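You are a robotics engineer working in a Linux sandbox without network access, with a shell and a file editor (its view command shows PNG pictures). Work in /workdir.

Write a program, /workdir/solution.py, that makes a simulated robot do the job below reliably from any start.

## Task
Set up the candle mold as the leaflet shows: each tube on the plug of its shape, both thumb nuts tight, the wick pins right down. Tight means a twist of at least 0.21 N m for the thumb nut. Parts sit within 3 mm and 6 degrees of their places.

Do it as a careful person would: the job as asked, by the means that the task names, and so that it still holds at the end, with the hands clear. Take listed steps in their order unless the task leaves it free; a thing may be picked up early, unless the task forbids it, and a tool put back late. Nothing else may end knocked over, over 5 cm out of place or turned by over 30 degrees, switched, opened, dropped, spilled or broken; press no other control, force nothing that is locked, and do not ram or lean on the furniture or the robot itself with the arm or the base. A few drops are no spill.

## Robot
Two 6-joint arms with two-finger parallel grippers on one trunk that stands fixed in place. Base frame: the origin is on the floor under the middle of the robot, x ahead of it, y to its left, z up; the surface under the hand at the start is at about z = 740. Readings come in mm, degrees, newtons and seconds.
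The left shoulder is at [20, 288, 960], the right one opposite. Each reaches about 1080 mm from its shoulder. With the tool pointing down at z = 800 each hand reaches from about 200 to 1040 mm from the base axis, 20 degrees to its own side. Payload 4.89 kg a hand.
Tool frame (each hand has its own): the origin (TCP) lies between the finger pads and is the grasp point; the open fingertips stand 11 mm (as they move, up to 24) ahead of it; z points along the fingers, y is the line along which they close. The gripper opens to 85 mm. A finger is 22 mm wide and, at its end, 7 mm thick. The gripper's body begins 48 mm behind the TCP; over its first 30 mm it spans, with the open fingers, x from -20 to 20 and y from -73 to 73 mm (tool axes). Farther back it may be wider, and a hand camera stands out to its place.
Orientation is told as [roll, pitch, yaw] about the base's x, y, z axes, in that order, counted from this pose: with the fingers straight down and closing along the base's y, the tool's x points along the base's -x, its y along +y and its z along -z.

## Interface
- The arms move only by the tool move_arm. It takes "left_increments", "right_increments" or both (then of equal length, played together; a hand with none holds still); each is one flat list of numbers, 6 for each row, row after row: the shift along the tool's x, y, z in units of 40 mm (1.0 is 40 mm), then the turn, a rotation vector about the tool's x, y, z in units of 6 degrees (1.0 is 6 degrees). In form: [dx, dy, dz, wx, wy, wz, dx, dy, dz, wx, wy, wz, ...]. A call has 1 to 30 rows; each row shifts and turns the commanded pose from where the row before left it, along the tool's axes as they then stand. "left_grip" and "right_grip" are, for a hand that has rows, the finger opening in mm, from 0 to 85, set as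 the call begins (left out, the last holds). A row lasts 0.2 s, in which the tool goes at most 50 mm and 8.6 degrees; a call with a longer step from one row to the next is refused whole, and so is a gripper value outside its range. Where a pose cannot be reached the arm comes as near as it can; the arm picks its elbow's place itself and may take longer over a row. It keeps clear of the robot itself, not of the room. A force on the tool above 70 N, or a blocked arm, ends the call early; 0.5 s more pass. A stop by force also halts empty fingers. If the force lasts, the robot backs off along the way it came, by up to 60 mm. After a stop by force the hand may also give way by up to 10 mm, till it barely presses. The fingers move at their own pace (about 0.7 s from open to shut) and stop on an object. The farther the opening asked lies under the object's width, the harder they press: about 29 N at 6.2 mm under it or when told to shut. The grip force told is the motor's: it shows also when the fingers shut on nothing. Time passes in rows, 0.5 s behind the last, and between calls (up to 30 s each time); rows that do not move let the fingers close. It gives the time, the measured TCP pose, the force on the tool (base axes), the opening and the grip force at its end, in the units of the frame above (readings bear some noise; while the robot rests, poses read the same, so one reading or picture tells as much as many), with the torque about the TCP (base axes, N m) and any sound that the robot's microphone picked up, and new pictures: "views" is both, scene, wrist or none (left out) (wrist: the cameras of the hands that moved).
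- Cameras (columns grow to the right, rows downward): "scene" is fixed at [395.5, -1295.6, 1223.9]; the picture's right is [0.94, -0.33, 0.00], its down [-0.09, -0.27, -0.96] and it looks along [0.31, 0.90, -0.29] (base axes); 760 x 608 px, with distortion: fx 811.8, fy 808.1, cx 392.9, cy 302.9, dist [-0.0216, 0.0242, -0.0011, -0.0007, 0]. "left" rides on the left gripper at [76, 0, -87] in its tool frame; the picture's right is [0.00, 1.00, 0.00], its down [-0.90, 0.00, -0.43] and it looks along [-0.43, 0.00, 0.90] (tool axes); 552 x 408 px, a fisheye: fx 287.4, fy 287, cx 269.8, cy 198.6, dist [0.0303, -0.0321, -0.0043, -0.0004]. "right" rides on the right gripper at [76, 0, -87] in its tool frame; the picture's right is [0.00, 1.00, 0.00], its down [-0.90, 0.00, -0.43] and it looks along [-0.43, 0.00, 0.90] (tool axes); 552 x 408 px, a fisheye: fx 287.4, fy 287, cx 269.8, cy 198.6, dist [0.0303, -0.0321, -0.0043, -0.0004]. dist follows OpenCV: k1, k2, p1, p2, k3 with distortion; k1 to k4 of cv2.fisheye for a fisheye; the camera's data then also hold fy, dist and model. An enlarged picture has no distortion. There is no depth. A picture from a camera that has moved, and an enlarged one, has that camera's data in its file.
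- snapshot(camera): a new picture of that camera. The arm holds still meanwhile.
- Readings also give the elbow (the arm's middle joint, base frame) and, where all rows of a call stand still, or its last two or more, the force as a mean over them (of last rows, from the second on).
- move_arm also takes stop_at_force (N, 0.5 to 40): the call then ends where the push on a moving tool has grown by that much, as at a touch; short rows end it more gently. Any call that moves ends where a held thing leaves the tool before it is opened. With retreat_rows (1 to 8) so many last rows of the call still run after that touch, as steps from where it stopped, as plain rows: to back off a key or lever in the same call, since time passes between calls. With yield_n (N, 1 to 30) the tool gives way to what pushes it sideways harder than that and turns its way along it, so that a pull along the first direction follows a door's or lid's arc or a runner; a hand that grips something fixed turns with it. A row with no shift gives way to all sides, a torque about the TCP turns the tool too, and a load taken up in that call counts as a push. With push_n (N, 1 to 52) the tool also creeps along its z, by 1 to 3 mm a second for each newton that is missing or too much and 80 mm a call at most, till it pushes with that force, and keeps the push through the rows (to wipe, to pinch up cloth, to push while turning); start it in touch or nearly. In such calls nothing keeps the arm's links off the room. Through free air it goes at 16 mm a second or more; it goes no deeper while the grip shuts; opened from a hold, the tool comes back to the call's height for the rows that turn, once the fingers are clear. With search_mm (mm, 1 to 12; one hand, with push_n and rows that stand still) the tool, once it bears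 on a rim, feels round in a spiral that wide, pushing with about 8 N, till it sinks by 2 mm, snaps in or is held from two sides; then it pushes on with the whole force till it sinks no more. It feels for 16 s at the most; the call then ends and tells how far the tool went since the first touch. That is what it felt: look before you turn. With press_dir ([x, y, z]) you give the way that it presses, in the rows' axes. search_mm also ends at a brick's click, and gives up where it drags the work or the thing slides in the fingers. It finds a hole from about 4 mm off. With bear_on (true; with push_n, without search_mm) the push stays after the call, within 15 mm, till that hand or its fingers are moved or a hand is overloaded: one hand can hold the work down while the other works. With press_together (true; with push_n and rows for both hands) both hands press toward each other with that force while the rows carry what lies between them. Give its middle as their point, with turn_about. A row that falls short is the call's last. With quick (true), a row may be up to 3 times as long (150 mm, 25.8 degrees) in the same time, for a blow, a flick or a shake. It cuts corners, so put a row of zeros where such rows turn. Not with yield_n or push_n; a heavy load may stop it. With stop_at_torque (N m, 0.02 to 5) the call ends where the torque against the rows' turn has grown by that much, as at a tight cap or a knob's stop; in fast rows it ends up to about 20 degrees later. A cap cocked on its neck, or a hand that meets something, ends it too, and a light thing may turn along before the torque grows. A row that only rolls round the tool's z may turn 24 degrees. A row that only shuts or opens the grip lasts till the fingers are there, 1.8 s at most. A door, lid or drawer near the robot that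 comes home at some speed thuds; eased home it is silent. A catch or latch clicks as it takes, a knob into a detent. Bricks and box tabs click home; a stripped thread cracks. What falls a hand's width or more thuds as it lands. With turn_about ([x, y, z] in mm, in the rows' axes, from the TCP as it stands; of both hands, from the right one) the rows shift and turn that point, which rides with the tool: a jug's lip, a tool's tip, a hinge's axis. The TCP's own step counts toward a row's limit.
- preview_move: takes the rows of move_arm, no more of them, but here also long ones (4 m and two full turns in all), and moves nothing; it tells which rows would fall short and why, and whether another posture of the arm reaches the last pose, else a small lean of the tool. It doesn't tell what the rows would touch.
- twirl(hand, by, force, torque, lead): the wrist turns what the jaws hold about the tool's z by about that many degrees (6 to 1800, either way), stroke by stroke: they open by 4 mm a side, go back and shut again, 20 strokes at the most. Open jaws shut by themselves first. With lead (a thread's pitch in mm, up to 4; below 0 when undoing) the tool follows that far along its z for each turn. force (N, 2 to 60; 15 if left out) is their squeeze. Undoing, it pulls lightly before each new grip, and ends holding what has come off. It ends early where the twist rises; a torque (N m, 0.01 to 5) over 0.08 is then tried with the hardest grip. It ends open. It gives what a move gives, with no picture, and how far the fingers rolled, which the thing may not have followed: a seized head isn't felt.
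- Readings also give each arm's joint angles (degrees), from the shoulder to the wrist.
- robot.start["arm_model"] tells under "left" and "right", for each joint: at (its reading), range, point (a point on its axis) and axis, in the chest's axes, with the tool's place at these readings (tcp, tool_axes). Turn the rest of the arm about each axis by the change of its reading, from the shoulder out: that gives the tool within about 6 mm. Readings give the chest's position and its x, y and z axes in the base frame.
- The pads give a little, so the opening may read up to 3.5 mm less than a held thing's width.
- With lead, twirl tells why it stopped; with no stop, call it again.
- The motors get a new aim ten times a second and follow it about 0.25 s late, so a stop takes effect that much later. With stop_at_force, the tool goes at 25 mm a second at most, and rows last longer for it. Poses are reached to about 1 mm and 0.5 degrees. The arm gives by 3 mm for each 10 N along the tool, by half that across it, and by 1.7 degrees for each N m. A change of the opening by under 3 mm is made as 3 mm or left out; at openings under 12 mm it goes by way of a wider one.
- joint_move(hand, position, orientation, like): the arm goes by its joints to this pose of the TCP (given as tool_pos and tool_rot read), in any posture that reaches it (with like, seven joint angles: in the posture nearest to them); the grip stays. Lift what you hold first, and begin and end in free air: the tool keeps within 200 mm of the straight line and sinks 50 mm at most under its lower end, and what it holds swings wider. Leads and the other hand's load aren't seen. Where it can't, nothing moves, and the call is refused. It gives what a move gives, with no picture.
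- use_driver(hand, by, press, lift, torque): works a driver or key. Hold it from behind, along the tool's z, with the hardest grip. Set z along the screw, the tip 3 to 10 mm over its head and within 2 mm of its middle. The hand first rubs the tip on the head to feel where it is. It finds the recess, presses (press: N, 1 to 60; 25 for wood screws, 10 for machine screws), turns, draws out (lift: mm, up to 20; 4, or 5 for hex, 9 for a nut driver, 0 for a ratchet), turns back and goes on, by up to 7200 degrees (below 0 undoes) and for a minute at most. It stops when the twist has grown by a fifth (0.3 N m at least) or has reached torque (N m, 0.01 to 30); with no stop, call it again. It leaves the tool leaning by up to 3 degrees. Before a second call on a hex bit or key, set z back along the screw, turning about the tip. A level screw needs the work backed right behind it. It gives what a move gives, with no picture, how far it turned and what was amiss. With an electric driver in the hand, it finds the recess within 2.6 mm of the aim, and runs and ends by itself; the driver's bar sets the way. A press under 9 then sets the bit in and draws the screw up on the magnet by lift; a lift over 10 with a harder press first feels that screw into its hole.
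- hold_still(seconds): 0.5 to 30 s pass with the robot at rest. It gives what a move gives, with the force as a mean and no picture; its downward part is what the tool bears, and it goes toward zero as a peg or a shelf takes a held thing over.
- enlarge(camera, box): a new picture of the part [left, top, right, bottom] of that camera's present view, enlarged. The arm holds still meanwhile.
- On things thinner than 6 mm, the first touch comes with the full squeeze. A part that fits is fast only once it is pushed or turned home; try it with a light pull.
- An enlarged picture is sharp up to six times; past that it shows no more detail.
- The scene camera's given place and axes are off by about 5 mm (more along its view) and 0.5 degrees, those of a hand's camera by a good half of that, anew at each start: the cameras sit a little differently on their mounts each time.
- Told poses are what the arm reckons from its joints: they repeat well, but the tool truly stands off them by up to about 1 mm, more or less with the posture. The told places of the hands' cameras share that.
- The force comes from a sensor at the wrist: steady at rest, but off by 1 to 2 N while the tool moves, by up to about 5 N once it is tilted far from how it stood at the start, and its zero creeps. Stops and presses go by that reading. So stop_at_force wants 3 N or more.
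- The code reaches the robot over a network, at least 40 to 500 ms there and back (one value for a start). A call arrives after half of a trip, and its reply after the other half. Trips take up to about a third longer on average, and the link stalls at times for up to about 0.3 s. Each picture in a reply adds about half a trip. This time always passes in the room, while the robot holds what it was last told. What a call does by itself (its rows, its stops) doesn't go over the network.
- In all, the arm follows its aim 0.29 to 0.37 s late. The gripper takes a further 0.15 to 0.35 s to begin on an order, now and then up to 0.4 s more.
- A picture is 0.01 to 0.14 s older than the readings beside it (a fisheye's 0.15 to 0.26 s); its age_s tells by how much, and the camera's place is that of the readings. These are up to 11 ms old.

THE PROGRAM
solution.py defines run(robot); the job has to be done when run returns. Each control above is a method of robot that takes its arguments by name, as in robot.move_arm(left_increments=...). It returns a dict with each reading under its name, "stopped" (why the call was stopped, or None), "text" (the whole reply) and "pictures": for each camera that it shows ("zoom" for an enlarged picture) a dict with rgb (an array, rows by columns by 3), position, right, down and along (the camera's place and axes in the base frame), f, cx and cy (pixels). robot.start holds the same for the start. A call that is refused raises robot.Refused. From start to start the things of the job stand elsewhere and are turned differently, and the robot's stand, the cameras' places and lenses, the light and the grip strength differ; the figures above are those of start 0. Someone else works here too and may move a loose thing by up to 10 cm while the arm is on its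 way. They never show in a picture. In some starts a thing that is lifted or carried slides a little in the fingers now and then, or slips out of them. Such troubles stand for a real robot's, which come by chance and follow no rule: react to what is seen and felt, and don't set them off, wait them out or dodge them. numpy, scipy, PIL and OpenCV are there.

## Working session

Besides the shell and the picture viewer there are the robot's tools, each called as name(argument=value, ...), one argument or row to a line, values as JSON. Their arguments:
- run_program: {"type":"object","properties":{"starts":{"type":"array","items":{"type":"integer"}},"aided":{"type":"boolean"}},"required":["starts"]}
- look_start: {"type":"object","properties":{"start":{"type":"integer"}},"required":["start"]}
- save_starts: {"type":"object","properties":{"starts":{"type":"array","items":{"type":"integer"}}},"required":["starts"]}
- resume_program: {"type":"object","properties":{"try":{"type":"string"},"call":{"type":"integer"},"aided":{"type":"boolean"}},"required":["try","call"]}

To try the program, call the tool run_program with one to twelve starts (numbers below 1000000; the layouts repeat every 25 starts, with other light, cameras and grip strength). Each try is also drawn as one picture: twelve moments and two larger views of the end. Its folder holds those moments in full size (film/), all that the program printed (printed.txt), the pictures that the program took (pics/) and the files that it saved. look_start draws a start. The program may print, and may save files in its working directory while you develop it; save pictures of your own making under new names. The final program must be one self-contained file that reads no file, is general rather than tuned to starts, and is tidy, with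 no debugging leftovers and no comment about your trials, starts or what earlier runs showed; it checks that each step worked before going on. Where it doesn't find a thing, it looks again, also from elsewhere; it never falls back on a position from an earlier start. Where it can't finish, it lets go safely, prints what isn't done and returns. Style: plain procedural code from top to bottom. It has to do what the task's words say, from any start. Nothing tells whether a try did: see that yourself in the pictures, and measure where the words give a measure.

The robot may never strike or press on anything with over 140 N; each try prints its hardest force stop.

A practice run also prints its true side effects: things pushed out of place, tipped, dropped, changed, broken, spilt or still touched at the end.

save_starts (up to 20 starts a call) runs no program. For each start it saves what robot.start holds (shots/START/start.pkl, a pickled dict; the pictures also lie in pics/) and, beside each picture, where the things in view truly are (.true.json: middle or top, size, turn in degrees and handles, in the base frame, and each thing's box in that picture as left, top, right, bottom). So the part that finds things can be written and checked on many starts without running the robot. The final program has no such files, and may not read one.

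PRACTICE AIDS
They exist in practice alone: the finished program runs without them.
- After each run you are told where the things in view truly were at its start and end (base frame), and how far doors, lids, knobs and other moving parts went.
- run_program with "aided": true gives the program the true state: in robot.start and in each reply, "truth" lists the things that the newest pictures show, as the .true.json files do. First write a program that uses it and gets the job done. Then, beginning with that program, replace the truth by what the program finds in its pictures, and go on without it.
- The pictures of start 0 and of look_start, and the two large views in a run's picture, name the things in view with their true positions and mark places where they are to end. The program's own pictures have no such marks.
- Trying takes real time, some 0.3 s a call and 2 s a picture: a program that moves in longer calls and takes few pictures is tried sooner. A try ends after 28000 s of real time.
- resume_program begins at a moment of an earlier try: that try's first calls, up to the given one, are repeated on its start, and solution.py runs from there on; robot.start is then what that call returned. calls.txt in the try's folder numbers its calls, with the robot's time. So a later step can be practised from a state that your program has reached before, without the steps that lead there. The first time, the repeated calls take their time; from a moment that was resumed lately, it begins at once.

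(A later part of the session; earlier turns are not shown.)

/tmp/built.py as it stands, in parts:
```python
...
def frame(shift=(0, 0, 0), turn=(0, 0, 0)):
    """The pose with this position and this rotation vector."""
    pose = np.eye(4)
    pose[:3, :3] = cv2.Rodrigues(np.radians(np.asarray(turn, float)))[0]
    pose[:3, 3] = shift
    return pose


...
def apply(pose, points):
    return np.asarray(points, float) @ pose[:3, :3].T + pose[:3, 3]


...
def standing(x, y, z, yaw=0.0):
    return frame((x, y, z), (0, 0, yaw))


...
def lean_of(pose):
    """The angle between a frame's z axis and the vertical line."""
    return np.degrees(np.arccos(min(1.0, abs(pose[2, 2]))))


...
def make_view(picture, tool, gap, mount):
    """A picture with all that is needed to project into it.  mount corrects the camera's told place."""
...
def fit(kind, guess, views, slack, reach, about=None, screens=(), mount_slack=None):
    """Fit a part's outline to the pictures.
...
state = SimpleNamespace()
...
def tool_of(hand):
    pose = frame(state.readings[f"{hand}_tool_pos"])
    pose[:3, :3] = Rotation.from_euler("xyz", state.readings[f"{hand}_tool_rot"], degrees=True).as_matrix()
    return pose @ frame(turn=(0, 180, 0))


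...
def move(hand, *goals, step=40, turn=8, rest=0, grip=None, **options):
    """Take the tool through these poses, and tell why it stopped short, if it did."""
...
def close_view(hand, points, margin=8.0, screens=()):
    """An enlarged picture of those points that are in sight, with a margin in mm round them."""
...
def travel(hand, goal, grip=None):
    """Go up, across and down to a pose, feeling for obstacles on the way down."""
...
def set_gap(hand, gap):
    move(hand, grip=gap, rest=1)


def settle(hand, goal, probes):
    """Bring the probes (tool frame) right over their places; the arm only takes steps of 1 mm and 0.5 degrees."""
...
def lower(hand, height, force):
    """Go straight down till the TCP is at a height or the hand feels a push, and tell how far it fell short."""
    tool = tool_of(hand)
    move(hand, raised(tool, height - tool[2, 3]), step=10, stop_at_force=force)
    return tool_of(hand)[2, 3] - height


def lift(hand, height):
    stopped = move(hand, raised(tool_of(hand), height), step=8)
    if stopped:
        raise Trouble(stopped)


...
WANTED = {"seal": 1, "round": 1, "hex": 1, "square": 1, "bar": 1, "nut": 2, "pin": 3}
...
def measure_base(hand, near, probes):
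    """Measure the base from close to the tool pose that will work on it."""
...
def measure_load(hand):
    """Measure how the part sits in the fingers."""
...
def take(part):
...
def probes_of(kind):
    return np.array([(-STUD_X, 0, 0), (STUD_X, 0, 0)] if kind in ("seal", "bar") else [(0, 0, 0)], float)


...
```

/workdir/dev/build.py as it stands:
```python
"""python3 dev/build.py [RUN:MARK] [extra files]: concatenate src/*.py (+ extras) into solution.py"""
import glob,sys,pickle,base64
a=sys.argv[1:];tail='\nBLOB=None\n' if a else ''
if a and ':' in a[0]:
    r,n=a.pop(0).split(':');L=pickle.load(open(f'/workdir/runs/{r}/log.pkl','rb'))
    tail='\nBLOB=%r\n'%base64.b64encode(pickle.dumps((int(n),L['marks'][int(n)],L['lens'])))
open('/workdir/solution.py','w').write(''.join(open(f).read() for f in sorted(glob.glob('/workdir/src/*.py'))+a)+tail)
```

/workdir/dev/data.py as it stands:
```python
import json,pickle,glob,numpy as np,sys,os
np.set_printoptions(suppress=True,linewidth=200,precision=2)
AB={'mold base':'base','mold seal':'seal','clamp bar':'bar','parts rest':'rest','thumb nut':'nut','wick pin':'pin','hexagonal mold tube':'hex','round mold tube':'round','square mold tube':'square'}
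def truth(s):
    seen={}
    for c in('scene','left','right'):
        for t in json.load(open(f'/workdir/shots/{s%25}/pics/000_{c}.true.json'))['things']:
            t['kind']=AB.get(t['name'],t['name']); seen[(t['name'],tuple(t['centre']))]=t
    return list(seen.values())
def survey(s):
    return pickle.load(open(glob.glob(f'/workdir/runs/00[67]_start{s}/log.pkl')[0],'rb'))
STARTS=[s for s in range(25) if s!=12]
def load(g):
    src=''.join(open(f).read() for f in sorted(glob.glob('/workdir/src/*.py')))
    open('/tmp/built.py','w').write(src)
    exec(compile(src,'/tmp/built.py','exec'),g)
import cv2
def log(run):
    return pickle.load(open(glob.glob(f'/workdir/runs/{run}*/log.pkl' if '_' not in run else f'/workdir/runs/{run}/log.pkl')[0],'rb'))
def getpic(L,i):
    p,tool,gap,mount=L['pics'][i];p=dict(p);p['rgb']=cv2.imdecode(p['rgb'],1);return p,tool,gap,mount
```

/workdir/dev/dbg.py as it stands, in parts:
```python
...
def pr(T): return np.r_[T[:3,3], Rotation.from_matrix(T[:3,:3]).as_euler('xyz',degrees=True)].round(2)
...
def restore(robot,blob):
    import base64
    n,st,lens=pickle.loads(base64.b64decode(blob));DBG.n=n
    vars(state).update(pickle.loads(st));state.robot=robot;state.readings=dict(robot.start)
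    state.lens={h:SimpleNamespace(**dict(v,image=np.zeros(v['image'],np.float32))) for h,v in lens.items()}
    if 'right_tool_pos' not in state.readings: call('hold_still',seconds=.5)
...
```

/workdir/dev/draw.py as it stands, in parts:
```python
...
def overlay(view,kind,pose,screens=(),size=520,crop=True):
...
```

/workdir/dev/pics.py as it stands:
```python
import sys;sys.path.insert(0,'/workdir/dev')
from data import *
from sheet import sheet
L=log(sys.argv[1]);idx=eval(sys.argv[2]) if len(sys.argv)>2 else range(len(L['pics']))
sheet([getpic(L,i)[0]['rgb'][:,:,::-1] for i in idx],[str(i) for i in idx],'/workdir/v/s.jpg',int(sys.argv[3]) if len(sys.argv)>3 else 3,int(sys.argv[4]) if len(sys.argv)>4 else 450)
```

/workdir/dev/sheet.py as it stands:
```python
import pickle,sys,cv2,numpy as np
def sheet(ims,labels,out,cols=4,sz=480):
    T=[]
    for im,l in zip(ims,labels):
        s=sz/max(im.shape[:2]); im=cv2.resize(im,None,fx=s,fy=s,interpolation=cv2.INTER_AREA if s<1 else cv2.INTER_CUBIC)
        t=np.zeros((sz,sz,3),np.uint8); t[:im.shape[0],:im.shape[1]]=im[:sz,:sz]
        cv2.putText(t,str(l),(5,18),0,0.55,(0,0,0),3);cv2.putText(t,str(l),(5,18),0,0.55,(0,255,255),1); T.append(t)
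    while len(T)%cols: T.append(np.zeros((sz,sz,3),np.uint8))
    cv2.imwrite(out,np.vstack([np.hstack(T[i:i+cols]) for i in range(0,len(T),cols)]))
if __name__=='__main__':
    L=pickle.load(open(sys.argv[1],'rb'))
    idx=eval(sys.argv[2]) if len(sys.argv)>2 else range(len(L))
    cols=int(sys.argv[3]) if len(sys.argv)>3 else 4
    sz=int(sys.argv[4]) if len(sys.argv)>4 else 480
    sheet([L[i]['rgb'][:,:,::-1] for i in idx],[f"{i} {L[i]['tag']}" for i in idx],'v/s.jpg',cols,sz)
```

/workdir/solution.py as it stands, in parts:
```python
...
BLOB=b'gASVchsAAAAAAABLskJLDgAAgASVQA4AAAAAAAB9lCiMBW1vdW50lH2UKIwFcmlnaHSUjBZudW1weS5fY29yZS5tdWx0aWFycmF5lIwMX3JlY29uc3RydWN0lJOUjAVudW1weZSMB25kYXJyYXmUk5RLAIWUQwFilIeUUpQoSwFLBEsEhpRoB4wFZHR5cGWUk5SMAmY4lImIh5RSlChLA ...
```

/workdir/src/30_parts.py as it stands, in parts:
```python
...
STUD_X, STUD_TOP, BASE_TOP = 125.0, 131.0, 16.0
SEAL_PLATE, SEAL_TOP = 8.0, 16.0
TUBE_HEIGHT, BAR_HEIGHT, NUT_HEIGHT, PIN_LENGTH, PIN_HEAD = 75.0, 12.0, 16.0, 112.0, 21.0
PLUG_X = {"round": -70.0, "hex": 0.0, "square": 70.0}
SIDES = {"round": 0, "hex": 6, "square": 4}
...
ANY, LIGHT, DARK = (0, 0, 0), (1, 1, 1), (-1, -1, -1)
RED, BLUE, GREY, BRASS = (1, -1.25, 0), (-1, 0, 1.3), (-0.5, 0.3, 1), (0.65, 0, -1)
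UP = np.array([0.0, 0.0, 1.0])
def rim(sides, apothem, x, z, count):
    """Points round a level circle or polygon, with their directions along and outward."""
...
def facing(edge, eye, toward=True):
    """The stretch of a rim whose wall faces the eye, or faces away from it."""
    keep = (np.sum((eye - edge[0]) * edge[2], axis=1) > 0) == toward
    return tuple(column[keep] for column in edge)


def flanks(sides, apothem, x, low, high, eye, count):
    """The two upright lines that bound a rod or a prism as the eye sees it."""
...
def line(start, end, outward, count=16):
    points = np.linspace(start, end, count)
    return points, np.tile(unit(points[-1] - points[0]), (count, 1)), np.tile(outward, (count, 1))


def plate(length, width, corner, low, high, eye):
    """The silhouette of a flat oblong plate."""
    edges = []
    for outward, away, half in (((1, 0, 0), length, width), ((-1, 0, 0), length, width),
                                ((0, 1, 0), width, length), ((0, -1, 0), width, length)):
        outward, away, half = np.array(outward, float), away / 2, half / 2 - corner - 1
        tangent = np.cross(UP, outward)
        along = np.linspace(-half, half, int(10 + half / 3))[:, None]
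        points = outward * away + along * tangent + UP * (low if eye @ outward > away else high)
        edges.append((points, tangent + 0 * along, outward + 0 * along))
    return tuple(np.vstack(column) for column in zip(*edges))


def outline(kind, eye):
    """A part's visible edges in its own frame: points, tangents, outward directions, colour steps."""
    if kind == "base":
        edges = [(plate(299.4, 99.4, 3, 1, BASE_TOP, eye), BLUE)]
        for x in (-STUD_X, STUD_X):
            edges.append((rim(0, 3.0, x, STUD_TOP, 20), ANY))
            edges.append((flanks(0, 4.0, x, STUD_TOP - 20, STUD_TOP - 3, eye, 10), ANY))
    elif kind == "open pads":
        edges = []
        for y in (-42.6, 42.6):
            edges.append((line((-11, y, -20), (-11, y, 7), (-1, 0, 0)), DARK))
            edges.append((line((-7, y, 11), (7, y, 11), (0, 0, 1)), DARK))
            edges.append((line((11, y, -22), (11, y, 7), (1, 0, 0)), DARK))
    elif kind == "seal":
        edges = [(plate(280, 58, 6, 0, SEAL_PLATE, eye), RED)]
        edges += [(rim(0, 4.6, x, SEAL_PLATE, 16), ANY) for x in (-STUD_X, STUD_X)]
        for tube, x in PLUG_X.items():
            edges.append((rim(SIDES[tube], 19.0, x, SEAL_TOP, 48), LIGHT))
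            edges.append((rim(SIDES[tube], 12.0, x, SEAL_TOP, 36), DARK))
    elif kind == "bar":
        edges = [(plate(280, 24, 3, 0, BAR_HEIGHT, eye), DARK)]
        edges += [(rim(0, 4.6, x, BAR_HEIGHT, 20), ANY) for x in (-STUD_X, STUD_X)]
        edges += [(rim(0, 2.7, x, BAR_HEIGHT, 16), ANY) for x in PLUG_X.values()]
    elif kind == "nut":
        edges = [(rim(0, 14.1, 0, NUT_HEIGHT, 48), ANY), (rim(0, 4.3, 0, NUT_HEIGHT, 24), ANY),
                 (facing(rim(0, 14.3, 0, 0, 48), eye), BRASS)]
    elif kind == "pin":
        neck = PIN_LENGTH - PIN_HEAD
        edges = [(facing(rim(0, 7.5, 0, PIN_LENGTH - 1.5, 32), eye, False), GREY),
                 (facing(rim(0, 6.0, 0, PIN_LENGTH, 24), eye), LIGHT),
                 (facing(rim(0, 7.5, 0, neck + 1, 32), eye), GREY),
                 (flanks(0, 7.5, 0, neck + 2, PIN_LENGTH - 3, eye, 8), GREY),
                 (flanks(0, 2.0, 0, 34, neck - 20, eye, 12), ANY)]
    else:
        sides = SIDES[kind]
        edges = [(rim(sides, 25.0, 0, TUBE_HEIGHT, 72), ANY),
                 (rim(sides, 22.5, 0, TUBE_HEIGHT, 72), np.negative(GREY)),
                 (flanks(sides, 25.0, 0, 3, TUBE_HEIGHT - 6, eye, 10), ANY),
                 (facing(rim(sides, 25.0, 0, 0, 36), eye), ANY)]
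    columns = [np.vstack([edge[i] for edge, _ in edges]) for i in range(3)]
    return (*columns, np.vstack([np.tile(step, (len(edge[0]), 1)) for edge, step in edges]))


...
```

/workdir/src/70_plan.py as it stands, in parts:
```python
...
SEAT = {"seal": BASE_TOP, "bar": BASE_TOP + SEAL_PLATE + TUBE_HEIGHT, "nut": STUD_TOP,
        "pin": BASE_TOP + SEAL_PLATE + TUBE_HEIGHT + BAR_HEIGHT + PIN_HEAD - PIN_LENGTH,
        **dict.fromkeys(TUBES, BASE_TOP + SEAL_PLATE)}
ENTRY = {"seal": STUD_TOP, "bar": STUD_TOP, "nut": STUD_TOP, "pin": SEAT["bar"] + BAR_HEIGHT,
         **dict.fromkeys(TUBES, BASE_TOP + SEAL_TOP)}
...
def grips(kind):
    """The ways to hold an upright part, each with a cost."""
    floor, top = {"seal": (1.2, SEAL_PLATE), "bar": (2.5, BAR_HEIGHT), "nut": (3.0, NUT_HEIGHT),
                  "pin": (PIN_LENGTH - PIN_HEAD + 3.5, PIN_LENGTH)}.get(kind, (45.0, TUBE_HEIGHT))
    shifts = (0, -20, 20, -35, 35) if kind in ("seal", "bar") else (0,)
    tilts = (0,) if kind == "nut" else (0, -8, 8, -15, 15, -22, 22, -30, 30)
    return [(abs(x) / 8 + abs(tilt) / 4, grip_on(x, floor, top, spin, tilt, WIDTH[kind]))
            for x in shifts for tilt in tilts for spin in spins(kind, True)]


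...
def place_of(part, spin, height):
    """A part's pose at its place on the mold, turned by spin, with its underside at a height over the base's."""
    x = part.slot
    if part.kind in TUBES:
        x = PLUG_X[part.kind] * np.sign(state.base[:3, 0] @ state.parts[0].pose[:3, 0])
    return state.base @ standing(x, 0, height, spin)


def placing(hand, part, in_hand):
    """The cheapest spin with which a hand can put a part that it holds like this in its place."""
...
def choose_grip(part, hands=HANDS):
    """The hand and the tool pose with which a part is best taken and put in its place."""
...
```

```bash
cd /workdir; python3 -c "
import sys;sys.path.insert(0,'dev')
from data import *
for t in truth(9): print({k:v for k,v in t.items() if k not in('box',)})
print(json.load(open('shots/9/pics/000_scene.true.json')).keys())
"
cat > dev/t_plan.py <<'E'
import sys,time;sys.path.insert(0,'/workdir/dev')
from data import *
load(globals())
H={'base':65.5,'seal':8,'bar':6,'nut':8,'pin':56,'round':37.5,'hex':37.5,'square':37.5}
def setup(s,flip=0):
    T=truth(s);state.parts=[]
    def pose(t): return standing(t['centre'][0],t['centre'][1],max(740,t['centre'][2]-H[t['kind']]),t.get('turn',t.get('turned',t.get('yaw_deg',0))))
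    state.base=pose([t for t in T if t['kind']=='base'][0])
    for kind in WANTED:
        slots = {"nut": (-STUD_X, STUD_X), "pin": PLUG_X.values()}.get(kind, (0,))
        ts=[t for t in T if t['kind']==kind]
        if len(ts)!=len(slots): print(s,'missing',kind,len(ts))
        for t,slot in zip(ts,slots): state.parts.append(SimpleNamespace(kind=kind,pose=pose(t),slot=slot,where='table'))
if __name__=='__main__':
  for s in eval(sys.argv[1]):
    setup(s);out=[];t0=time.time()
    for p in state.parts:
        c,h,g=choose_grip(p)
        if h is None: out.append(f'{p.kind}:NONE');spin=0
        else:
            out.append(f'{p.kind[:3]}:{h[0]}{c:.0f}/t{lean_of(g):.0f}');spin=placing(h,p,inv(g))[1]
        p.pose=place_of(p,spin,SEAT[p.kind]);p.where='mold'
    print(s,' '.join(out),f'{time.time()-t0:.0f}s')
E
```

```text
{'name': 'mold base', 'centre': [696.0, -105.0, 805.0], 'size': [300.0, 100.0, 131.0], 'yaw': -16.0, 'tilt': 0, 'foot_top_z': [740.0, 871.0], 'kind': 'base'}
{'name': 'mold seal', 'centre': [991.0, -417.0, 748.0], 'size': [280.0, 58.0, 16.0], 'yaw': 91.0, 'tilt': 0, 'foot_top_z': [740.0, 756.0], 'kind': 'seal'}
{'name': 'round mold tube', 'centre': [827.0, 287.0, 777.0], 'size': [49.0, 49.0, 75.0], 'yaw': -155.0, 'tilt': 0, 'foot_top_z': [740.0, 815.0], 'kind': 'round'}
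{'name': 'hexagonal mold tube', 'centre': [909.0, 50.0, 777.0], 'size': [58.0, 50.0, 75.0], 'yaw': -95.0, 'tilt': 0, 'foot_top_z': [740.0, 815.0], 'kind': 'hex'}
{'name': 'square mold tube', 'centre': [914.0, 158.0, 777.0], 'size': [50.0, 50.0, 75.0], 'yaw': -63.0, 'tilt': 0, 'foot_top_z': [740.0, 815.0], 'kind': 'square'}
{'name': 'clamp bar', 'centre': [625.0, -383.0, 746.0], 'size': [280.0, 24.0, 12.0], 'yaw': -107.0, 'tilt': 0, 'foot_top_z': [740.0, 752.0], 'kind': 'bar'}
{'name': 'wick pin', 'centre': [920.0, -178.0, 802.0], 'size': [15.0, 15.0, 112.0], 'yaw': -92.0, 'tilt': 2, 'foot_top_z': [746.0, 858.0], 'kind': 'pin'}
{'name': 'wick pin', 'centre': [917.0, -229.0, 802.0], 'size': [15.0, 15.0, 112.0], 'yaw': -92.0, 'tilt': 2, 'foot_top_z': [746.0, 858.0], 'kind': 'pin'}
{'name': 'wick pin', 'centre': [917.0, -278.0, 802.0], 'size': [15.0, 15.0, 112.0], 'yaw': -92.0, 'tilt': 2, 'foot_top_z': [746.0, 858.0], 'kind': 'pin'}
{'name': 'thumb nut', 'centre': [744.0, -295.0, 748.0], 'size': [29.0, 29.0, 16.0], 'yaw': 29.0, 'tilt': 0, 'foot_top_z': [740.0, 756.0], 'kind': 'nut'}
{'name': 'thumb nut', 'centre': [856.0, -251.0, 748.0], 'size': [29.0, 29.0, 16.0], 'yaw': 16.0, 'tilt': 0, 'foot_top_z': [740.0, 756.0], 'kind': 'nut'}
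{'name': 'parts rest', 'centre': [850.0, -455.0, 747.0], 'size': [182.0, 135.0, 14.0], 'yaw': 0.0, 'tilt': 0, 'foot_top_z': [740.0, 754.0], 'kind': 'rest'}
dict_keys(['time_s', 'things'])
```

```bash
cd /workdir; sed -i "s/t.get('turn',t.get('turned',t.get('yaw_deg',0)))/t['yaw']/" dev/t_plan.py; python3 - <<'E'
p='src/70_plan.py';s=open(p).read()
s=s.replace('''    tilts = (0,) if kind == "nut" else (0, -8, 8, -15, 15, -22, 22, -30, 30)
''','''    tilts = (0, -8, 8, -15, 15, -22, 22, -30, 30)
''')
open(p,'w').write(s)
E
python3 dev/t_plan.py "range(25)"
```

```text
0 sea:r4/t0 rou:l1/t0 hex:l0/t0 squ:l5/t15 bar:r3/t0 nut:r0/t0 nut:r0/t0 pin:r4/t0 pin:r4/t0 pin:r5/t8 1s
1 sea:r4/t0 rou:l2/t8 hex:r5/t15 squ:l3/t8 bar:r3/t0 nut:r0/t0 nut:r0/t0 pin:r3/t0 pin:r2/t0 pin:r2/t0 1s
2 sea:r4/t0 rou:l0/t0 hex:l0/t0 squ:l3/t8 bar:r3/t0 nut:r0/t0 nut:r0/t0 pin:r4/t8 pin:r4/t0 pin:r4/t0 1s
3 sea:r4/t0 rou:l0/t0 hex:l0/t0 squ:r4/t15 bar:r3/t0 nut:r0/t0 nut:r0/t0 pin:r4/t0 pin:r2/t0 pin:r2/t0 1s
4 sea:r8/t0 rou:l0/t0 hex:l0/t0 squ:l0/t0 bar:r3/t0 nut:r2/t0 nut:l0/t0 pin:r4/t0 pin:r3/t0 pin:r2/t0 1s
5 sea:r3/t0 rou:l0/t0 hex:r0/t0 squ:r0/t0 bar:r3/t0 nut:r0/t0 nut:r0/t0 pin:r3/t0 pin:r2/t0 pin:r2/t0 1s
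6 sea:r3/t0 rou:l0/t0 hex:r0/t0 squ:l0/t0 bar:r3/t0 nut:r0/t0 nut:r0/t0 pin:r4/t8 pin:r4/t0 pin:r2/t0 1s
7 sea:r4/t0 rou:l0/t0 hex:l1/t0 squ:l6/t22 bar:r3/t0 nut:r1/t0 nut:r0/t0 pin:r2/t0 pin:r2/t0 pin:r3/t0 1s
8 sea:r3/t0 rou:l0/t0 hex:r0/t0 squ:l0/t0 bar:r9/t15 nut:r0/t0 nut:r0/t0 pin:r7/t15 pin:r5/t8 pin:r4/t0 1s
9 seal:NONE rou:l0/t0 hex:l3/t8 squ:l1/t0 bar:r3/t0 nut:r0/t0 nut:r2/t8 pin:r4/t8 pin:r3/t0 pin:r2/t0 1s
10 sea:r4/t0 rou:l0/t0 hex:l0/t0 squ:l2/t0 bar:r3/t0 nut:r0/t0 nut:r0/t0 pin:r5/t8 pin:r3/t0 pin:r3/t0 1s
11 sea:r3/t0 rou:l0/t0 hex:l0/t0 squ:l0/t0 bar:r3/t0 nut:r0/t0 nut:r0/t0 pin:r3/t0 pin:r2/t0 pin:r2/t0 1s
12 sea:r4/t0 rou:l0/t0 hex:r0/t0 squ:l1/t0 bar:r3/t0 nut:r0/t0 nut:r0/t0 pin:r5/t8 pin:r4/t8 pin:r4/t8 1s
13 sea:r4/t0 rou:l0/t0 hex:l0/t0 squ:l0/t0 bar:r3/t0 nut:r0/t0 nut:r0/t0 pin:r6/t15 pin:r4/t8 pin:r3/t0 1s
14 sea:r4/t0 rou:l0/t0 hex:l0/t0 squ:l4/t15 bar:r3/t0 nut:r0/t0 nut:r2/t8 pin:r5/t8 pin:r4/t0 pin:r4/t0 1s
15 sea:r4/t0 rou:l0/t0 hex:l0/t0 squ:l2/t8 bar:r3/t0 nut:r0/t0 nut:r4/t15 pin:r4/t8 pin:r3/t0 pin:r5/t8 1s
16 sea:r4/t0 rou:l0/t0 hex:l0/t0 squ:l3/t8 bar:r3/t0 nut:r0/t0 nut:r0/t0 pin:r4/t0 pin:r4/t0 pin:r4/t8 1s
17 sea:r4/t0 rou:l0/t0 hex:l2/t0 squ:l2/t8 bar:r3/t0 nut:r0/t0 nut:r0/t0 pin:r5/t8 pin:r4/t8 pin:r4/t8 1s
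18 sea:r4/t0 rou:l0/t0 hex:r0/t0 squ:l0/t0 bar:r3/t0 nut:r0/t0 nut:r0/t0 pin:r3/t0 pin:r2/t0 pin:r2/t0 1s
19 sea:r4/t0 rou:l0/t0 hex:l0/t0 squ:l0/t0 bar:r3/t0 nut:l1/t0 nut:r0/t0 pin:r2/t0 pin:r2/t0 pin:r2/t0 2s
20 sea:r6/t0 rou:l0/t0 hex:r1/t0 squ:r4/t8 bar:r3/t0 nut:r0/t0 nut:r0/t0 pin:r4/t0 pin:r3/t0 pin:r2/t0 1s
21 sea:r4/t0 rou:l0/t0 hex:r0/t0 squ:l0/t0 bar:r3/t0 nut:l0/t0 nut:r0/t0 pin:r4/t8 pin:r4/t0 pin:r3/t0 1s
22 sea:r4/t0 rou:l0/t0 hex:r4/t8 squ:l2/t0 bar:r3/t0 nut:r0/t0 nut:r0/t0 pin:r5/t8 pin:r4/t0 pin:r3/t0 1s
23 sea:r9/t8 rou:l0/t0 hex:l0/t0 squ:l3/t8 bar:r3/t0 nut:r0/t0 nut:r0/t0 pin:r5/t8 pin:r4/t8 pin:r4/t8 1s
24 sea:r4/t0 rou:l0/t0 hex:r0/t0 squ:l2/t8 bar:r3/t0 nut:r0/t0 nut:r0/t0 pin:r3/t0 pin:r2/t0 pin:r2/t0 1s
```

```bash
cd /workdir; cat > dev/e2.py <<'E'
@guarded
def run(robot):
    restore(robot,BLOB)
    for part in [p for p in state.parts if p.kind=='pin'][:2]:
        hand=take(part);kind='pin'
        cost, spin = placing(hand, part, part.in_hand)
        hover = place_of(part, spin, ENTRY[kind] + 8)
        measure_base(hand, hover @ inv(part.in_hand), apply(inv(state.base) @ hover, probes_of(kind)))
        travel(hand, place_of(part, spin, ENTRY[kind] + 8) @ inv(part.in_hand))
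        measure_load(hand)
        settle(hand, place_of(part, spin, ENTRY[kind] + 8) @ inv(part.in_hand), apply(part.in_hand, probes_of(kind)))
        print('  hover', pr(inv(state.base) @ tool_of(hand) @ part.in_hand))
        close_view(hand,apply(tool_of(hand)@part.in_hand,[[0,0,0],[0,0,112]]),8)
        seated = place_of(part, spin, 10) @ inv(part.in_hand)
        lower(hand, seated[2, 3], 4)
        print('  touch', pr(inv(state.base) @ tool_of(hand) @ part.in_hand))
        close_view(hand,apply(tool_of(hand)@part.in_hand,[[0,0,70],[0,0,112]]),8)
        for f in (5,10,15):
            move(hand, rest=10, push_n=f)
            print('  push', pr(inv(state.base) @ tool_of(hand) @ part.in_hand))
        top=(tool_of(hand)@part.in_hand)@frame((0,0,112))
        set_gap(hand,27);part.pose,part.where,state.held[hand]=place_of(part,spin,SEAT[kind]),'mold',None
        close_view(hand,apply(top,[[0,0,-40],[0,0,0]]),8)
        lift(hand,35);set_gap(hand,0)
        if (inv(state.base)@top)[2,3]<150:
            lower(hand,top[2,3]+24-12,4);print('  top',pr(inv(state.base)@tool_of(hand)@frame((0,0,24))))
            for f in (10,20,35):
                move(hand, rest=10, push_n=f);print('  press',pr(inv(state.base)@tool_of(hand)@frame((0,0,24))))
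            lift(hand,10);set_gap(hand,40)
            close_view(hand,apply(top,[[0,0,-40],[0,0,0]]),8)
        lift(hand,30)
E
python3 dev/build.py 013_start0:159 dev/dbg.py dev/e2.py
```

```text
(no output)
```

resume_program(
  try="013_start0",
  call=159,
)

```text
start 0: the program ran to its end; ended at 455 s after 62 calls; force stops 0; side effects: none; picture: runs/019_start0/film.png
truly, at the start (base frame, mm): mold base middle [763.0, -26.0, 805.0], turned -79.0 degrees; mold seal middle [802.0, -381.0, 762.0], turned -4.0 degrees; round mold tube middle [939.0, 239.0, 777.0], turned -18.0 degrees; hexagonal mold tube middle [778.0, 198.0, 777.0], turned -79.0 degrees; square mold tube middle [944.0, 67.0, 777.0], turned 3.0 degrees; clamp bar middle [826.0, -479.0, 760.0], turned 174.0 degrees; wick pin middle [903.0, -157.0, 802.0], turned -67.0 degrees; wick pin middle [921.0, -206.0, 802.0], turned -67.0 degrees; wick pin middle [942.0, -250.0, 802.0], turned -67.0 degrees; thumb nut middle [705.0, -246.0, 748.0], turned -55.0 degrees; thumb nut middle [802.0, -221.0, 748.0], turned -92.0 degrees; parts rest middle [800.0, -413.0, 747.0], turned -4.0 degrees
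truly, at the end (base frame, mm): mold base middle [763.0, -26.0, 805.0], turned -79.0 degrees; mold seal middle [763.0, -26.0, 764.0], turned 101.0 degrees; round mold tube middle [777.0, -95.0, 802.0], turned -53.0 degrees; hexagonal mold tube middle [763.0, -26.0, 802.0], turned -139.0 degrees; square mold tube middle [750.0, 42.0, 802.0], turned -79.0 degrees; clamp bar middle [764.0, -26.0, 845.0], turned -79.0 degrees; wick pin middle [903.0, -157.0, 802.0], turned -67.0 degrees; wick pin middle [860.0, 32.0, 796.0], turned -74.0 degrees; wick pin middle [777.0, -94.0, 814.0], turned -74.0 degrees; thumb nut middle [705.0, -246.0, 748.0], turned -55.0 degrees; thumb nut middle [802.0, -221.0, 748.0], turned -92.0 degrees; pin block middle [922.0, -205.0, 758.0], turned -67.0 degrees; mold leaflet middle [1104.0, 113.0, 873.0], turned -89.0 degrees
0.11, 0.03] gap 0.0 19.2 
  press [ -70.4    -2.6   131.85 -179.82    8.74   90.23]
    t406 move_arm right {'push_n': 20} [776.9, -95.6, 895.0] F [-4.2, -1.5, 19.0] M [-0.06, 0.12, 0.0] gap 0.0 19.1 
  press [ -70.29   -3.07  131.75 -179.82    8.84   90.13]
    t409 move_arm right {'push_n': 35} [777.4, -95.2, 894.7] F [-10.1, -4.5, 33.4] M [-0.16, 0.39, 0.04] gap 0.0 18.8 
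  press [ -70.01   -3.59  131.44 -179.72    8.74   90.33]
    t412 move_arm right {'right_grip': 40.0} [778.2, -95.3, 894.2] F [-0.2, 0.2, 0.7] M [-0.02, -0.03, 0.0] gap 39.9 0.0 
pin grip right 2.9 [ 921.38 -206.85  864.35 -179.95   -0.01  180.  ]
    fit#4 pin pics[8] share 0.68 n 57 [ 920.74 -205.56  745.18    0.41   -0.03   -0.  ] d [-0.63  1.4  -0.47  0.46 -0.03 -0.  ]
    t424 move_arm right {'right_grip': 0.0} [920.8, -206.3, 863.7] F [0.1, 0.2, 0.8] M [-0.02, -0.06, 0.02] gap 14.7 29.3 
  short -0.3785717980559866 gap 14.7
  lifted 14.7 [0.1, 0.0, -0.8] 29.1
    fit#5 pin pics[9] share 0.68 n 24 [ 931.05 -204.15  888.79    1.19   -4.28   -0.01] d [ 1.19 -0.54  0.12 -0.01 -0.38 -0.  ]
  in hand [  -1.19   -0.54  118.58  179.99    0.38 -180.  ] [  0.    0.  118.7 180.    0.  180. ]
    fit#6 base pics[10] share 0.83 n 158 [764.72 -26.77 738.95  -0.27  -0.17 100.78] d [-0.54  0.69 -0.68  0.09 -0.09 -0.  ]
    fit#7 pin pics[11] share 0.66 n 22 [768.84 -25.74 858.47  -0.14  -2.07  25.71] d [ 4.68  0.09  0.1   0.07 -1.59  0.  ]
  hover [  0.06   0.2  118.08   0.16   0.04 -75.08]
    t439 move_arm right {'stop_at_force': 4} [762.0, -28.0, 968.6] F [0.8, 0.5, 1.5] M [-0.05, 0.05, 0.01] gap 14.7 29.2 stopped in row 2 (right hand): the force on the tool changed by as much as was asked; the commanded pose now l
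  touch [  0.27  -0.11 111.08   0.16  -0.06 -75.08]
    t442 move_arm right {'push_n': 5} [762.0, -27.9, 968.6] F [0.4, -0.2, 4.8] M [-0.01, 0.08, 0.0] gap 14.7 29.1 
  push [  0.11   0.02 111.08   0.06   0.04 -75.08]
    t445 move_arm right {'push_n': 10} [762.2, -27.8, 968.5] F [0.6, 0.1, 9.9] M [-0.07, 0.16, 0.0] gap 14.7 28.3 
  push [  0.23  -0.39 110.98   0.06  -0.06 -75.08]
    t448 move_arm right {'push_n': 15} [761.9, -27.4, 968.3] F [0.7, 0.2, 15.1] M [-0.1, 0.09, 0.0] gap 14.7 28.8 
  push [  0.63  -0.82 110.79  -0.04  -0.36 -75.08]
    t449 move_arm right {'right_grip': 27.0} [761.9, -27.4, 968.4] F [0.8, 0.5, 0.7] M [-0.08, 0.09, 0.0] gap 27.5 0.0 
    t453 move_arm right {'right_grip': 0.0} [761.5, -28.5, 995.4] F [0.3, 0.1, -0.6] M [0.01, 0.02, -0.02] gap 0.0 23.5
```

```bash
cd /workdir; cat runs/019_start0/printed.txt | cut -c1-200 | head -32; python3 dev/pics.py 019_start0 "range(12)" 4 400
```

```text
pin grip right 3.5 [ 939.83 -248.9   865.3  -180.      7.97 -165.  ]
    fit#0 pin pics[0] share 0.51 n 42 [ 944.09 -251.15  745.8    -1.49   -0.31    0.  ] d [ 2.09 -2.82  0.22 -1.47 -0.35  0.  ]
    t362 move_arm right {'right_grip': 0.0} [941.4, -248.4, 865.2] F [0.1, -0.2, 1.3] M [0.02, -0.01, 0.02] gap 14.7 28.8 
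  short -0.3813464145476928 gap 14.7
  lifted 14.7 [0.3, -0.6, -0.1] 29.2
    fit#1 pin pics[1] share 0.68 n 23 [ 943.84 -251.42  889.32   -1.57   -0.1    -0.27] d [-0.8  -0.57  0.37  0.03  0.43 -0.03]
  in hand [  15.23   -0.35  118.38  177.94   -8.16 -164.81] [  14.37   -0.    118.87  177.92   -7.73 -164.86]
    fit#2 base pics[2] share 0.83 n 135 [765.29 -26.11 739.64  -0.36  -0.08 100.78] d [ 0.67 -1.95 -0.51 -0.37 -0.1   0.09]
    fit#3 pin pics[3] share 0.71 n 24 [778.56 -94.82 859.     0.31  -0.41  -4.04] d [ 0.33  0.37  0.3   0.17 -0.04 -0.  ]
  hover [ -70.38   -0.22  119.56    0.14   -0.08 -104.82]
    t384 move_arm right {'stop_at_force': 4} [775.3, -95.7, 877.5] F [-0.4, -0.1, 1.7] M [0.05, -0.05, 0.0] gap 14.7 28.5 stopped in row 11 (right hand): the force on the tool changed by as much as wa
  touch [ -70.48   -0.41   18.95    0.14   -0.08 -104.82]
    t388 move_arm right {'push_n': 5} [775.3, -95.6, 877.4] F [-0.7, 0.1, 4.3] M [-0.02, -0.02, -0.01] gap 14.7 29.5 
  push [ -70.38   -0.42   18.85    0.14   -0.08 -104.82]
    t390 move_arm right {'push_n': 10} [775.4, -95.5, 877.4] F [-1.8, -0.2, 9.8] M [-0.07, -0.01, -0.01] gap 14.7 28.4 
  push [ -70.3    -0.75   18.86    0.17   -0.18 -104.82]
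    t393 move_arm right {'push_n': 15} [775.8, -95.4, 877.3] F [-3.2, -1.4, 14.7] M [0.03, 0.03, -0.02] gap 14.7 28.6 
  push [ -70.27   -1.37   18.76    0.2    -0.27 -104.82]
    t395 move_arm right {'right_grip': 27.0} [775.8, -95.4, 877.3] F [-0.5, 0.1, 0.5] M [0.0, -0.08, 0.0] gap 27.5 0.2 
    t399 move_arm right {'right_grip': 0.0} [776.3, -95.8, 904.7] F [0.5, 0.2, 0.2] M [-0.03, 0.04, 0.01] gap 0.0 23.4 
    t400 move_arm right {'stop_at_force': 4} [776.4, -95.8, 895.2] F [0.2, 0.3, 1.8] M [-0.04, 0.03, 0.01] gap 0.0 19.2 stopped in row 3 (right hand): the force on the tool changed by as much as was a
  top [ -70.38   -2.46  131.94 -179.82    8.64   90.23]
    t403 move_arm right {'push_n': 10} [776.5, -95.8, 895.1] F [-1.2, -0.7, 10.0] M [-0.04, 0.11, 0.03] gap 0.0 19.2 
  press [ -70.4    -2.6   131.85 -179.82    8.74   90.23]
    t406 move_arm right {'push_n': 20} [776.9, -95.6, 895.0] F [-4.2, -1.5, 19.0] M [-0.06, 0.12, 0.0] gap 0.0 19.1 
  press [ -70.29   -3.07  131.75 -179.82    8.84   90.13]
    t409 move_arm right {'push_n': 35} [777.4, -95.2, 894.7] F [-10.1, -4.5, 33.4] M [-0.16, 0.39, 0.04] gap 0.0 18.8 
  press [ -70.01   -3.59  131.44 -179.72    8.74   90.33]
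    t412 move_arm right {'right_grip': 40.0} [778.2, -95.3, 894.2] F [-0.2, 0.2, 0.7] M [-0.02, -0.03, 0.0] gap 39.9 0.0 
pin grip right 2.9 [ 921.38 -206.85  864.35 -179.95   -0.01  180.  ]
    fit#4 pin pics[8] share 0.68 n 57 [ 920.74 -205.56  745.18    0.41   -0.03   -0.  ] d [-0.63  1.4  -0.47  0.46 -0.03 -0.  ]
    t424 move_arm right {'right_grip': 0.0} [920.8, -206.3, 863.7] F [0.1, 0.2, 0.8] M [-0.02, -0.06, 0.02] gap 14.7 29.3 
```

View /workdir/v/s.jpg

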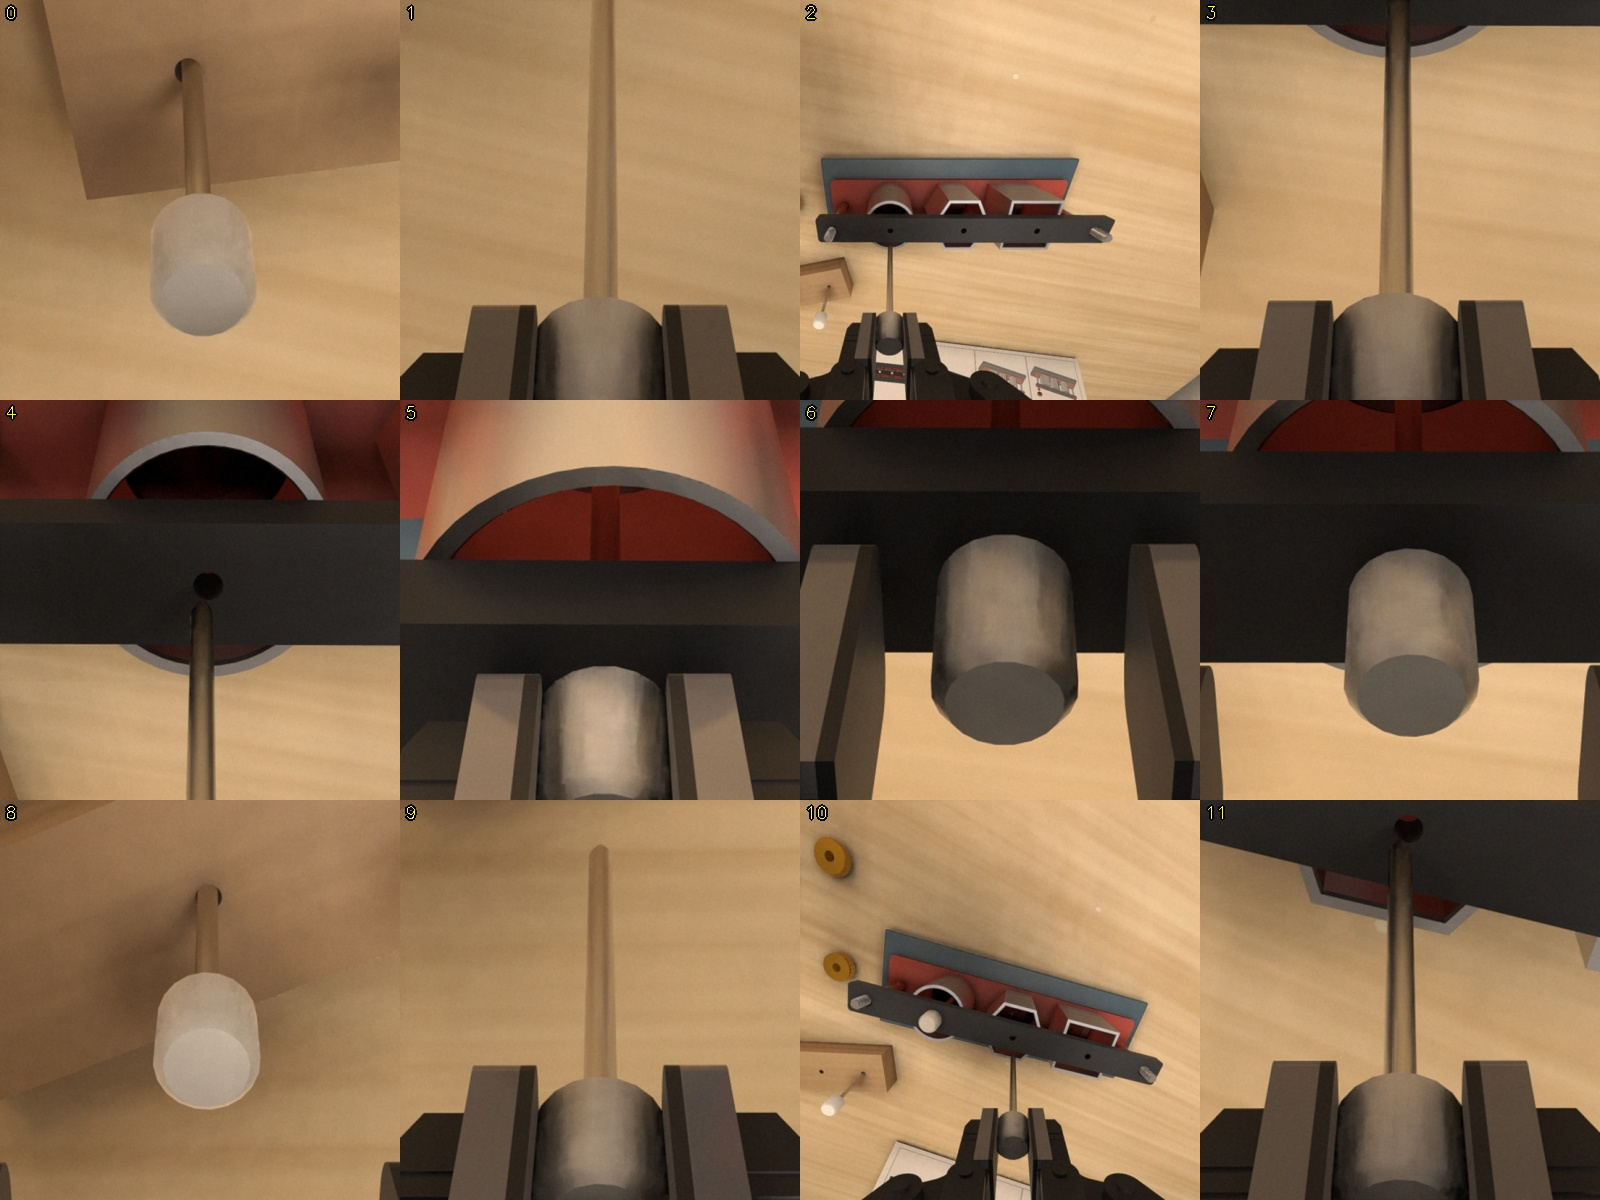

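```bash
cd /workdir; python3 - <<'E'
import sys;sys.path.insert(0,'dev')
from data import *
from sheet import sheet
L=log('019_start0')
ims=[]
for i,(x,y) in ((9,(.5,.14)),(4,(.51,.5)),(11,(.51,.12))):
    p=getpic(L,i)[0];im=p['rgb'][:,:,::-1];h,w=im.shape[:2];print(h,w,p['f'])
    c=im[max(0,int(y*h)-60):int(y*h)+60,int(x*w)-60:int(x*w)+60].astype(float)
    c=(c-c.min((0,1)))/(np.percentile(c,97,axis=(0,1))-c.min((0,1)))*255
    ims.append(np.clip(c,0,255).astype(np.uint8))
sheet(ims,['9','4','11'],'v/s.jpg',3,480)
E
```

```text
552 552 1689.7
552 552 1650.7
552 552 1689.7
```

View /workdir/v/s.jpg

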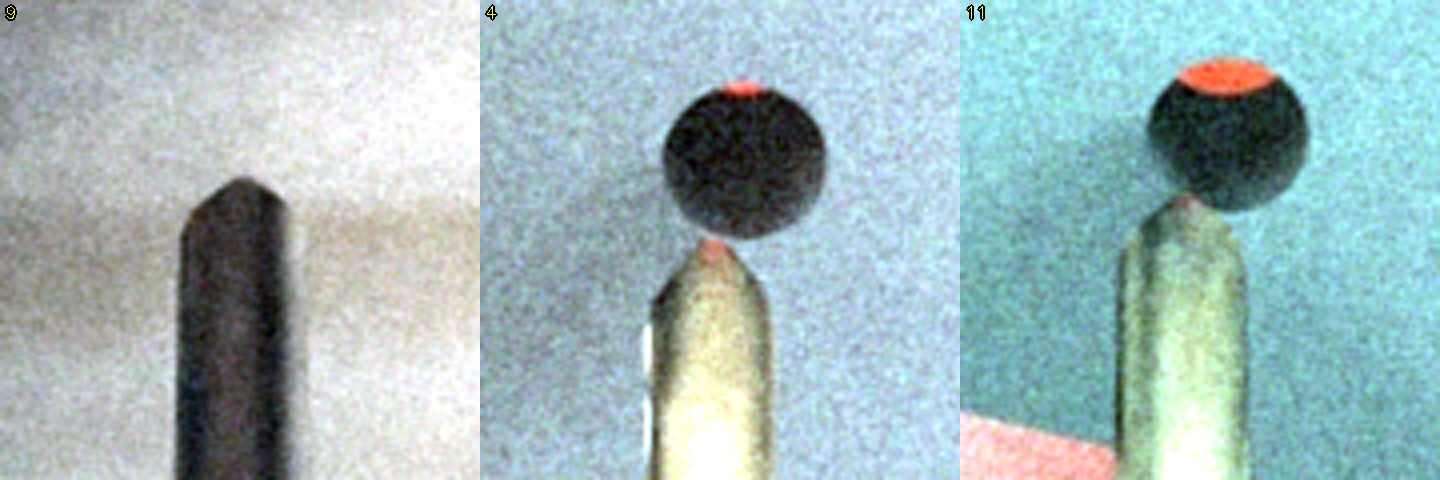

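```bash
cd /workdir; python3 - <<'E'
p='src/30_parts.py';s=open(p).read()
a=s.index('    elif kind == "open pads"');b=s.index('    elif kind == "seal":\n        edges')
s=s[:a]+s[b:]
a=s.index('    elif kind == "pin":\n        neck');b=s.index('    else:\n        sides = SIDES')
s=s[:a]+'''    elif kind in ("pin", "whole pin"):
        neck = PIN_LENGTH - PIN_HEAD
        edges = [(facing(rim(0, 7.5, 0, PIN_LENGTH - 2, 32), eye, False), GREY),
                 (rim(0, 5.7, 0, PIN_LENGTH, 24), ANY),
                 (facing(rim(0, 7.5, 0, neck + 1, 32), eye), ANY),
                 (flanks(0, 7.5, 0, neck + 2, PIN_LENGTH - 3, eye, 8), ANY),
                 (flanks(0, 2.0, 0, 34 if kind == "pin" else 8, neck - 25, eye, 12), ANY)]
        if kind == "whole pin":
            edges += [(edge, ANY) for edge in pin_point(eye)]
'''+s[b:]
s=s.replace('''def plate(length''','''def pin_point(eye):
    """The silhouette of a pin's conical point."""
    opening = np.degrees(np.arccos(np.clip(0.25 * eye[2] / (norm(eye[:2]) + 1e-9), -1, 1)))
    bearing = np.degrees(np.arctan2(eye[1], eye[0]))
    sides = [standing(0, 0, 0, bearing + angle) for angle in (-opening, opening)]
    return [line(*apply(side, [(0.6, 0, 0.4), (1.9, 0, 5.6)]), side[:3, 0] - UP / 4, 8) for side in sides]


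def plate(length''')
s=s.replace('75.0, 12.0, 16.0, 112.0, 21.0','75.0, 12.0, 16.0, 112.0, 19.0')
open(p,'w').write(s)
E
cat > dev/t_pin.py <<'E'
import sys;sys.path.insert(0,'/workdir/dev')
from draw import *
L=log('019_start0');ims=[];lab=[]
G={n:F for n,F in enumerate(L['fits'])}
def go(i,kind,guess,slack,about=None):
    p,tool,gap,mount=getpic(L,i);v=make_view(p,tool,gap,mount)
    if guess is None: guess=tool@ih
    m=fit(kind,guess,[v],slack,6,about=tool);print(i,round(m.share,2),(inv(tool)@m.pose)[:3,3],lean_of(inv(tool)@m.pose),m.pose[:3,3])
    ims.append(overlay(v,kind,m.pose,crop=False));lab.append(str(i));return m
ih=inv(getpic(L,1)[1])@G[1]['guess']
go(4,'whole pin',None,(3,1,3,1,3,1))
ih=inv(getpic(L,9)[1])@G[5]['guess']
go(9,'whole pin',None,(3,1,3,1,3,1));go(11,'whole pin',None,(3,1,3,1,3,1))
for i in (6,7): go(i,'pin',standing(776.5,-95,758),(3,3,.01,.1,.1,.1))
go(8,'pin',G[4]['guess'],(6,6,1,1,1,.1))
sheet(ims,lab,'/workdir/v/s.jpg',3,520)
E
python3 dev/t_pin.py
```

```text
4 0.47 [ 14.61  -0.72 118.93] 8.118621778025538 [778.36 -96.09 858.34]
9 0.86 [ -1.74  -0.47 118.51] 0.7035310687313039 [ 931.59 -204.08  888.9 ]
11 0.56 [  2.58  -0.58 118.57] 1.5654922041584902 [761.29 -29.52 858.32]
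6 0.69 [ 17.67  -0.75 117.95] 8.999276798031804 [776.97 -96.15 758.04]
7 0.51 [ 21.6    0.91 134.27] 8.997936865093767 [777.75 -94.7  758.2 ]
8 0.67 [ -1.69   2.15 173.85] 0.829218153556781 [ 921.58 -205.56  745.64]
```

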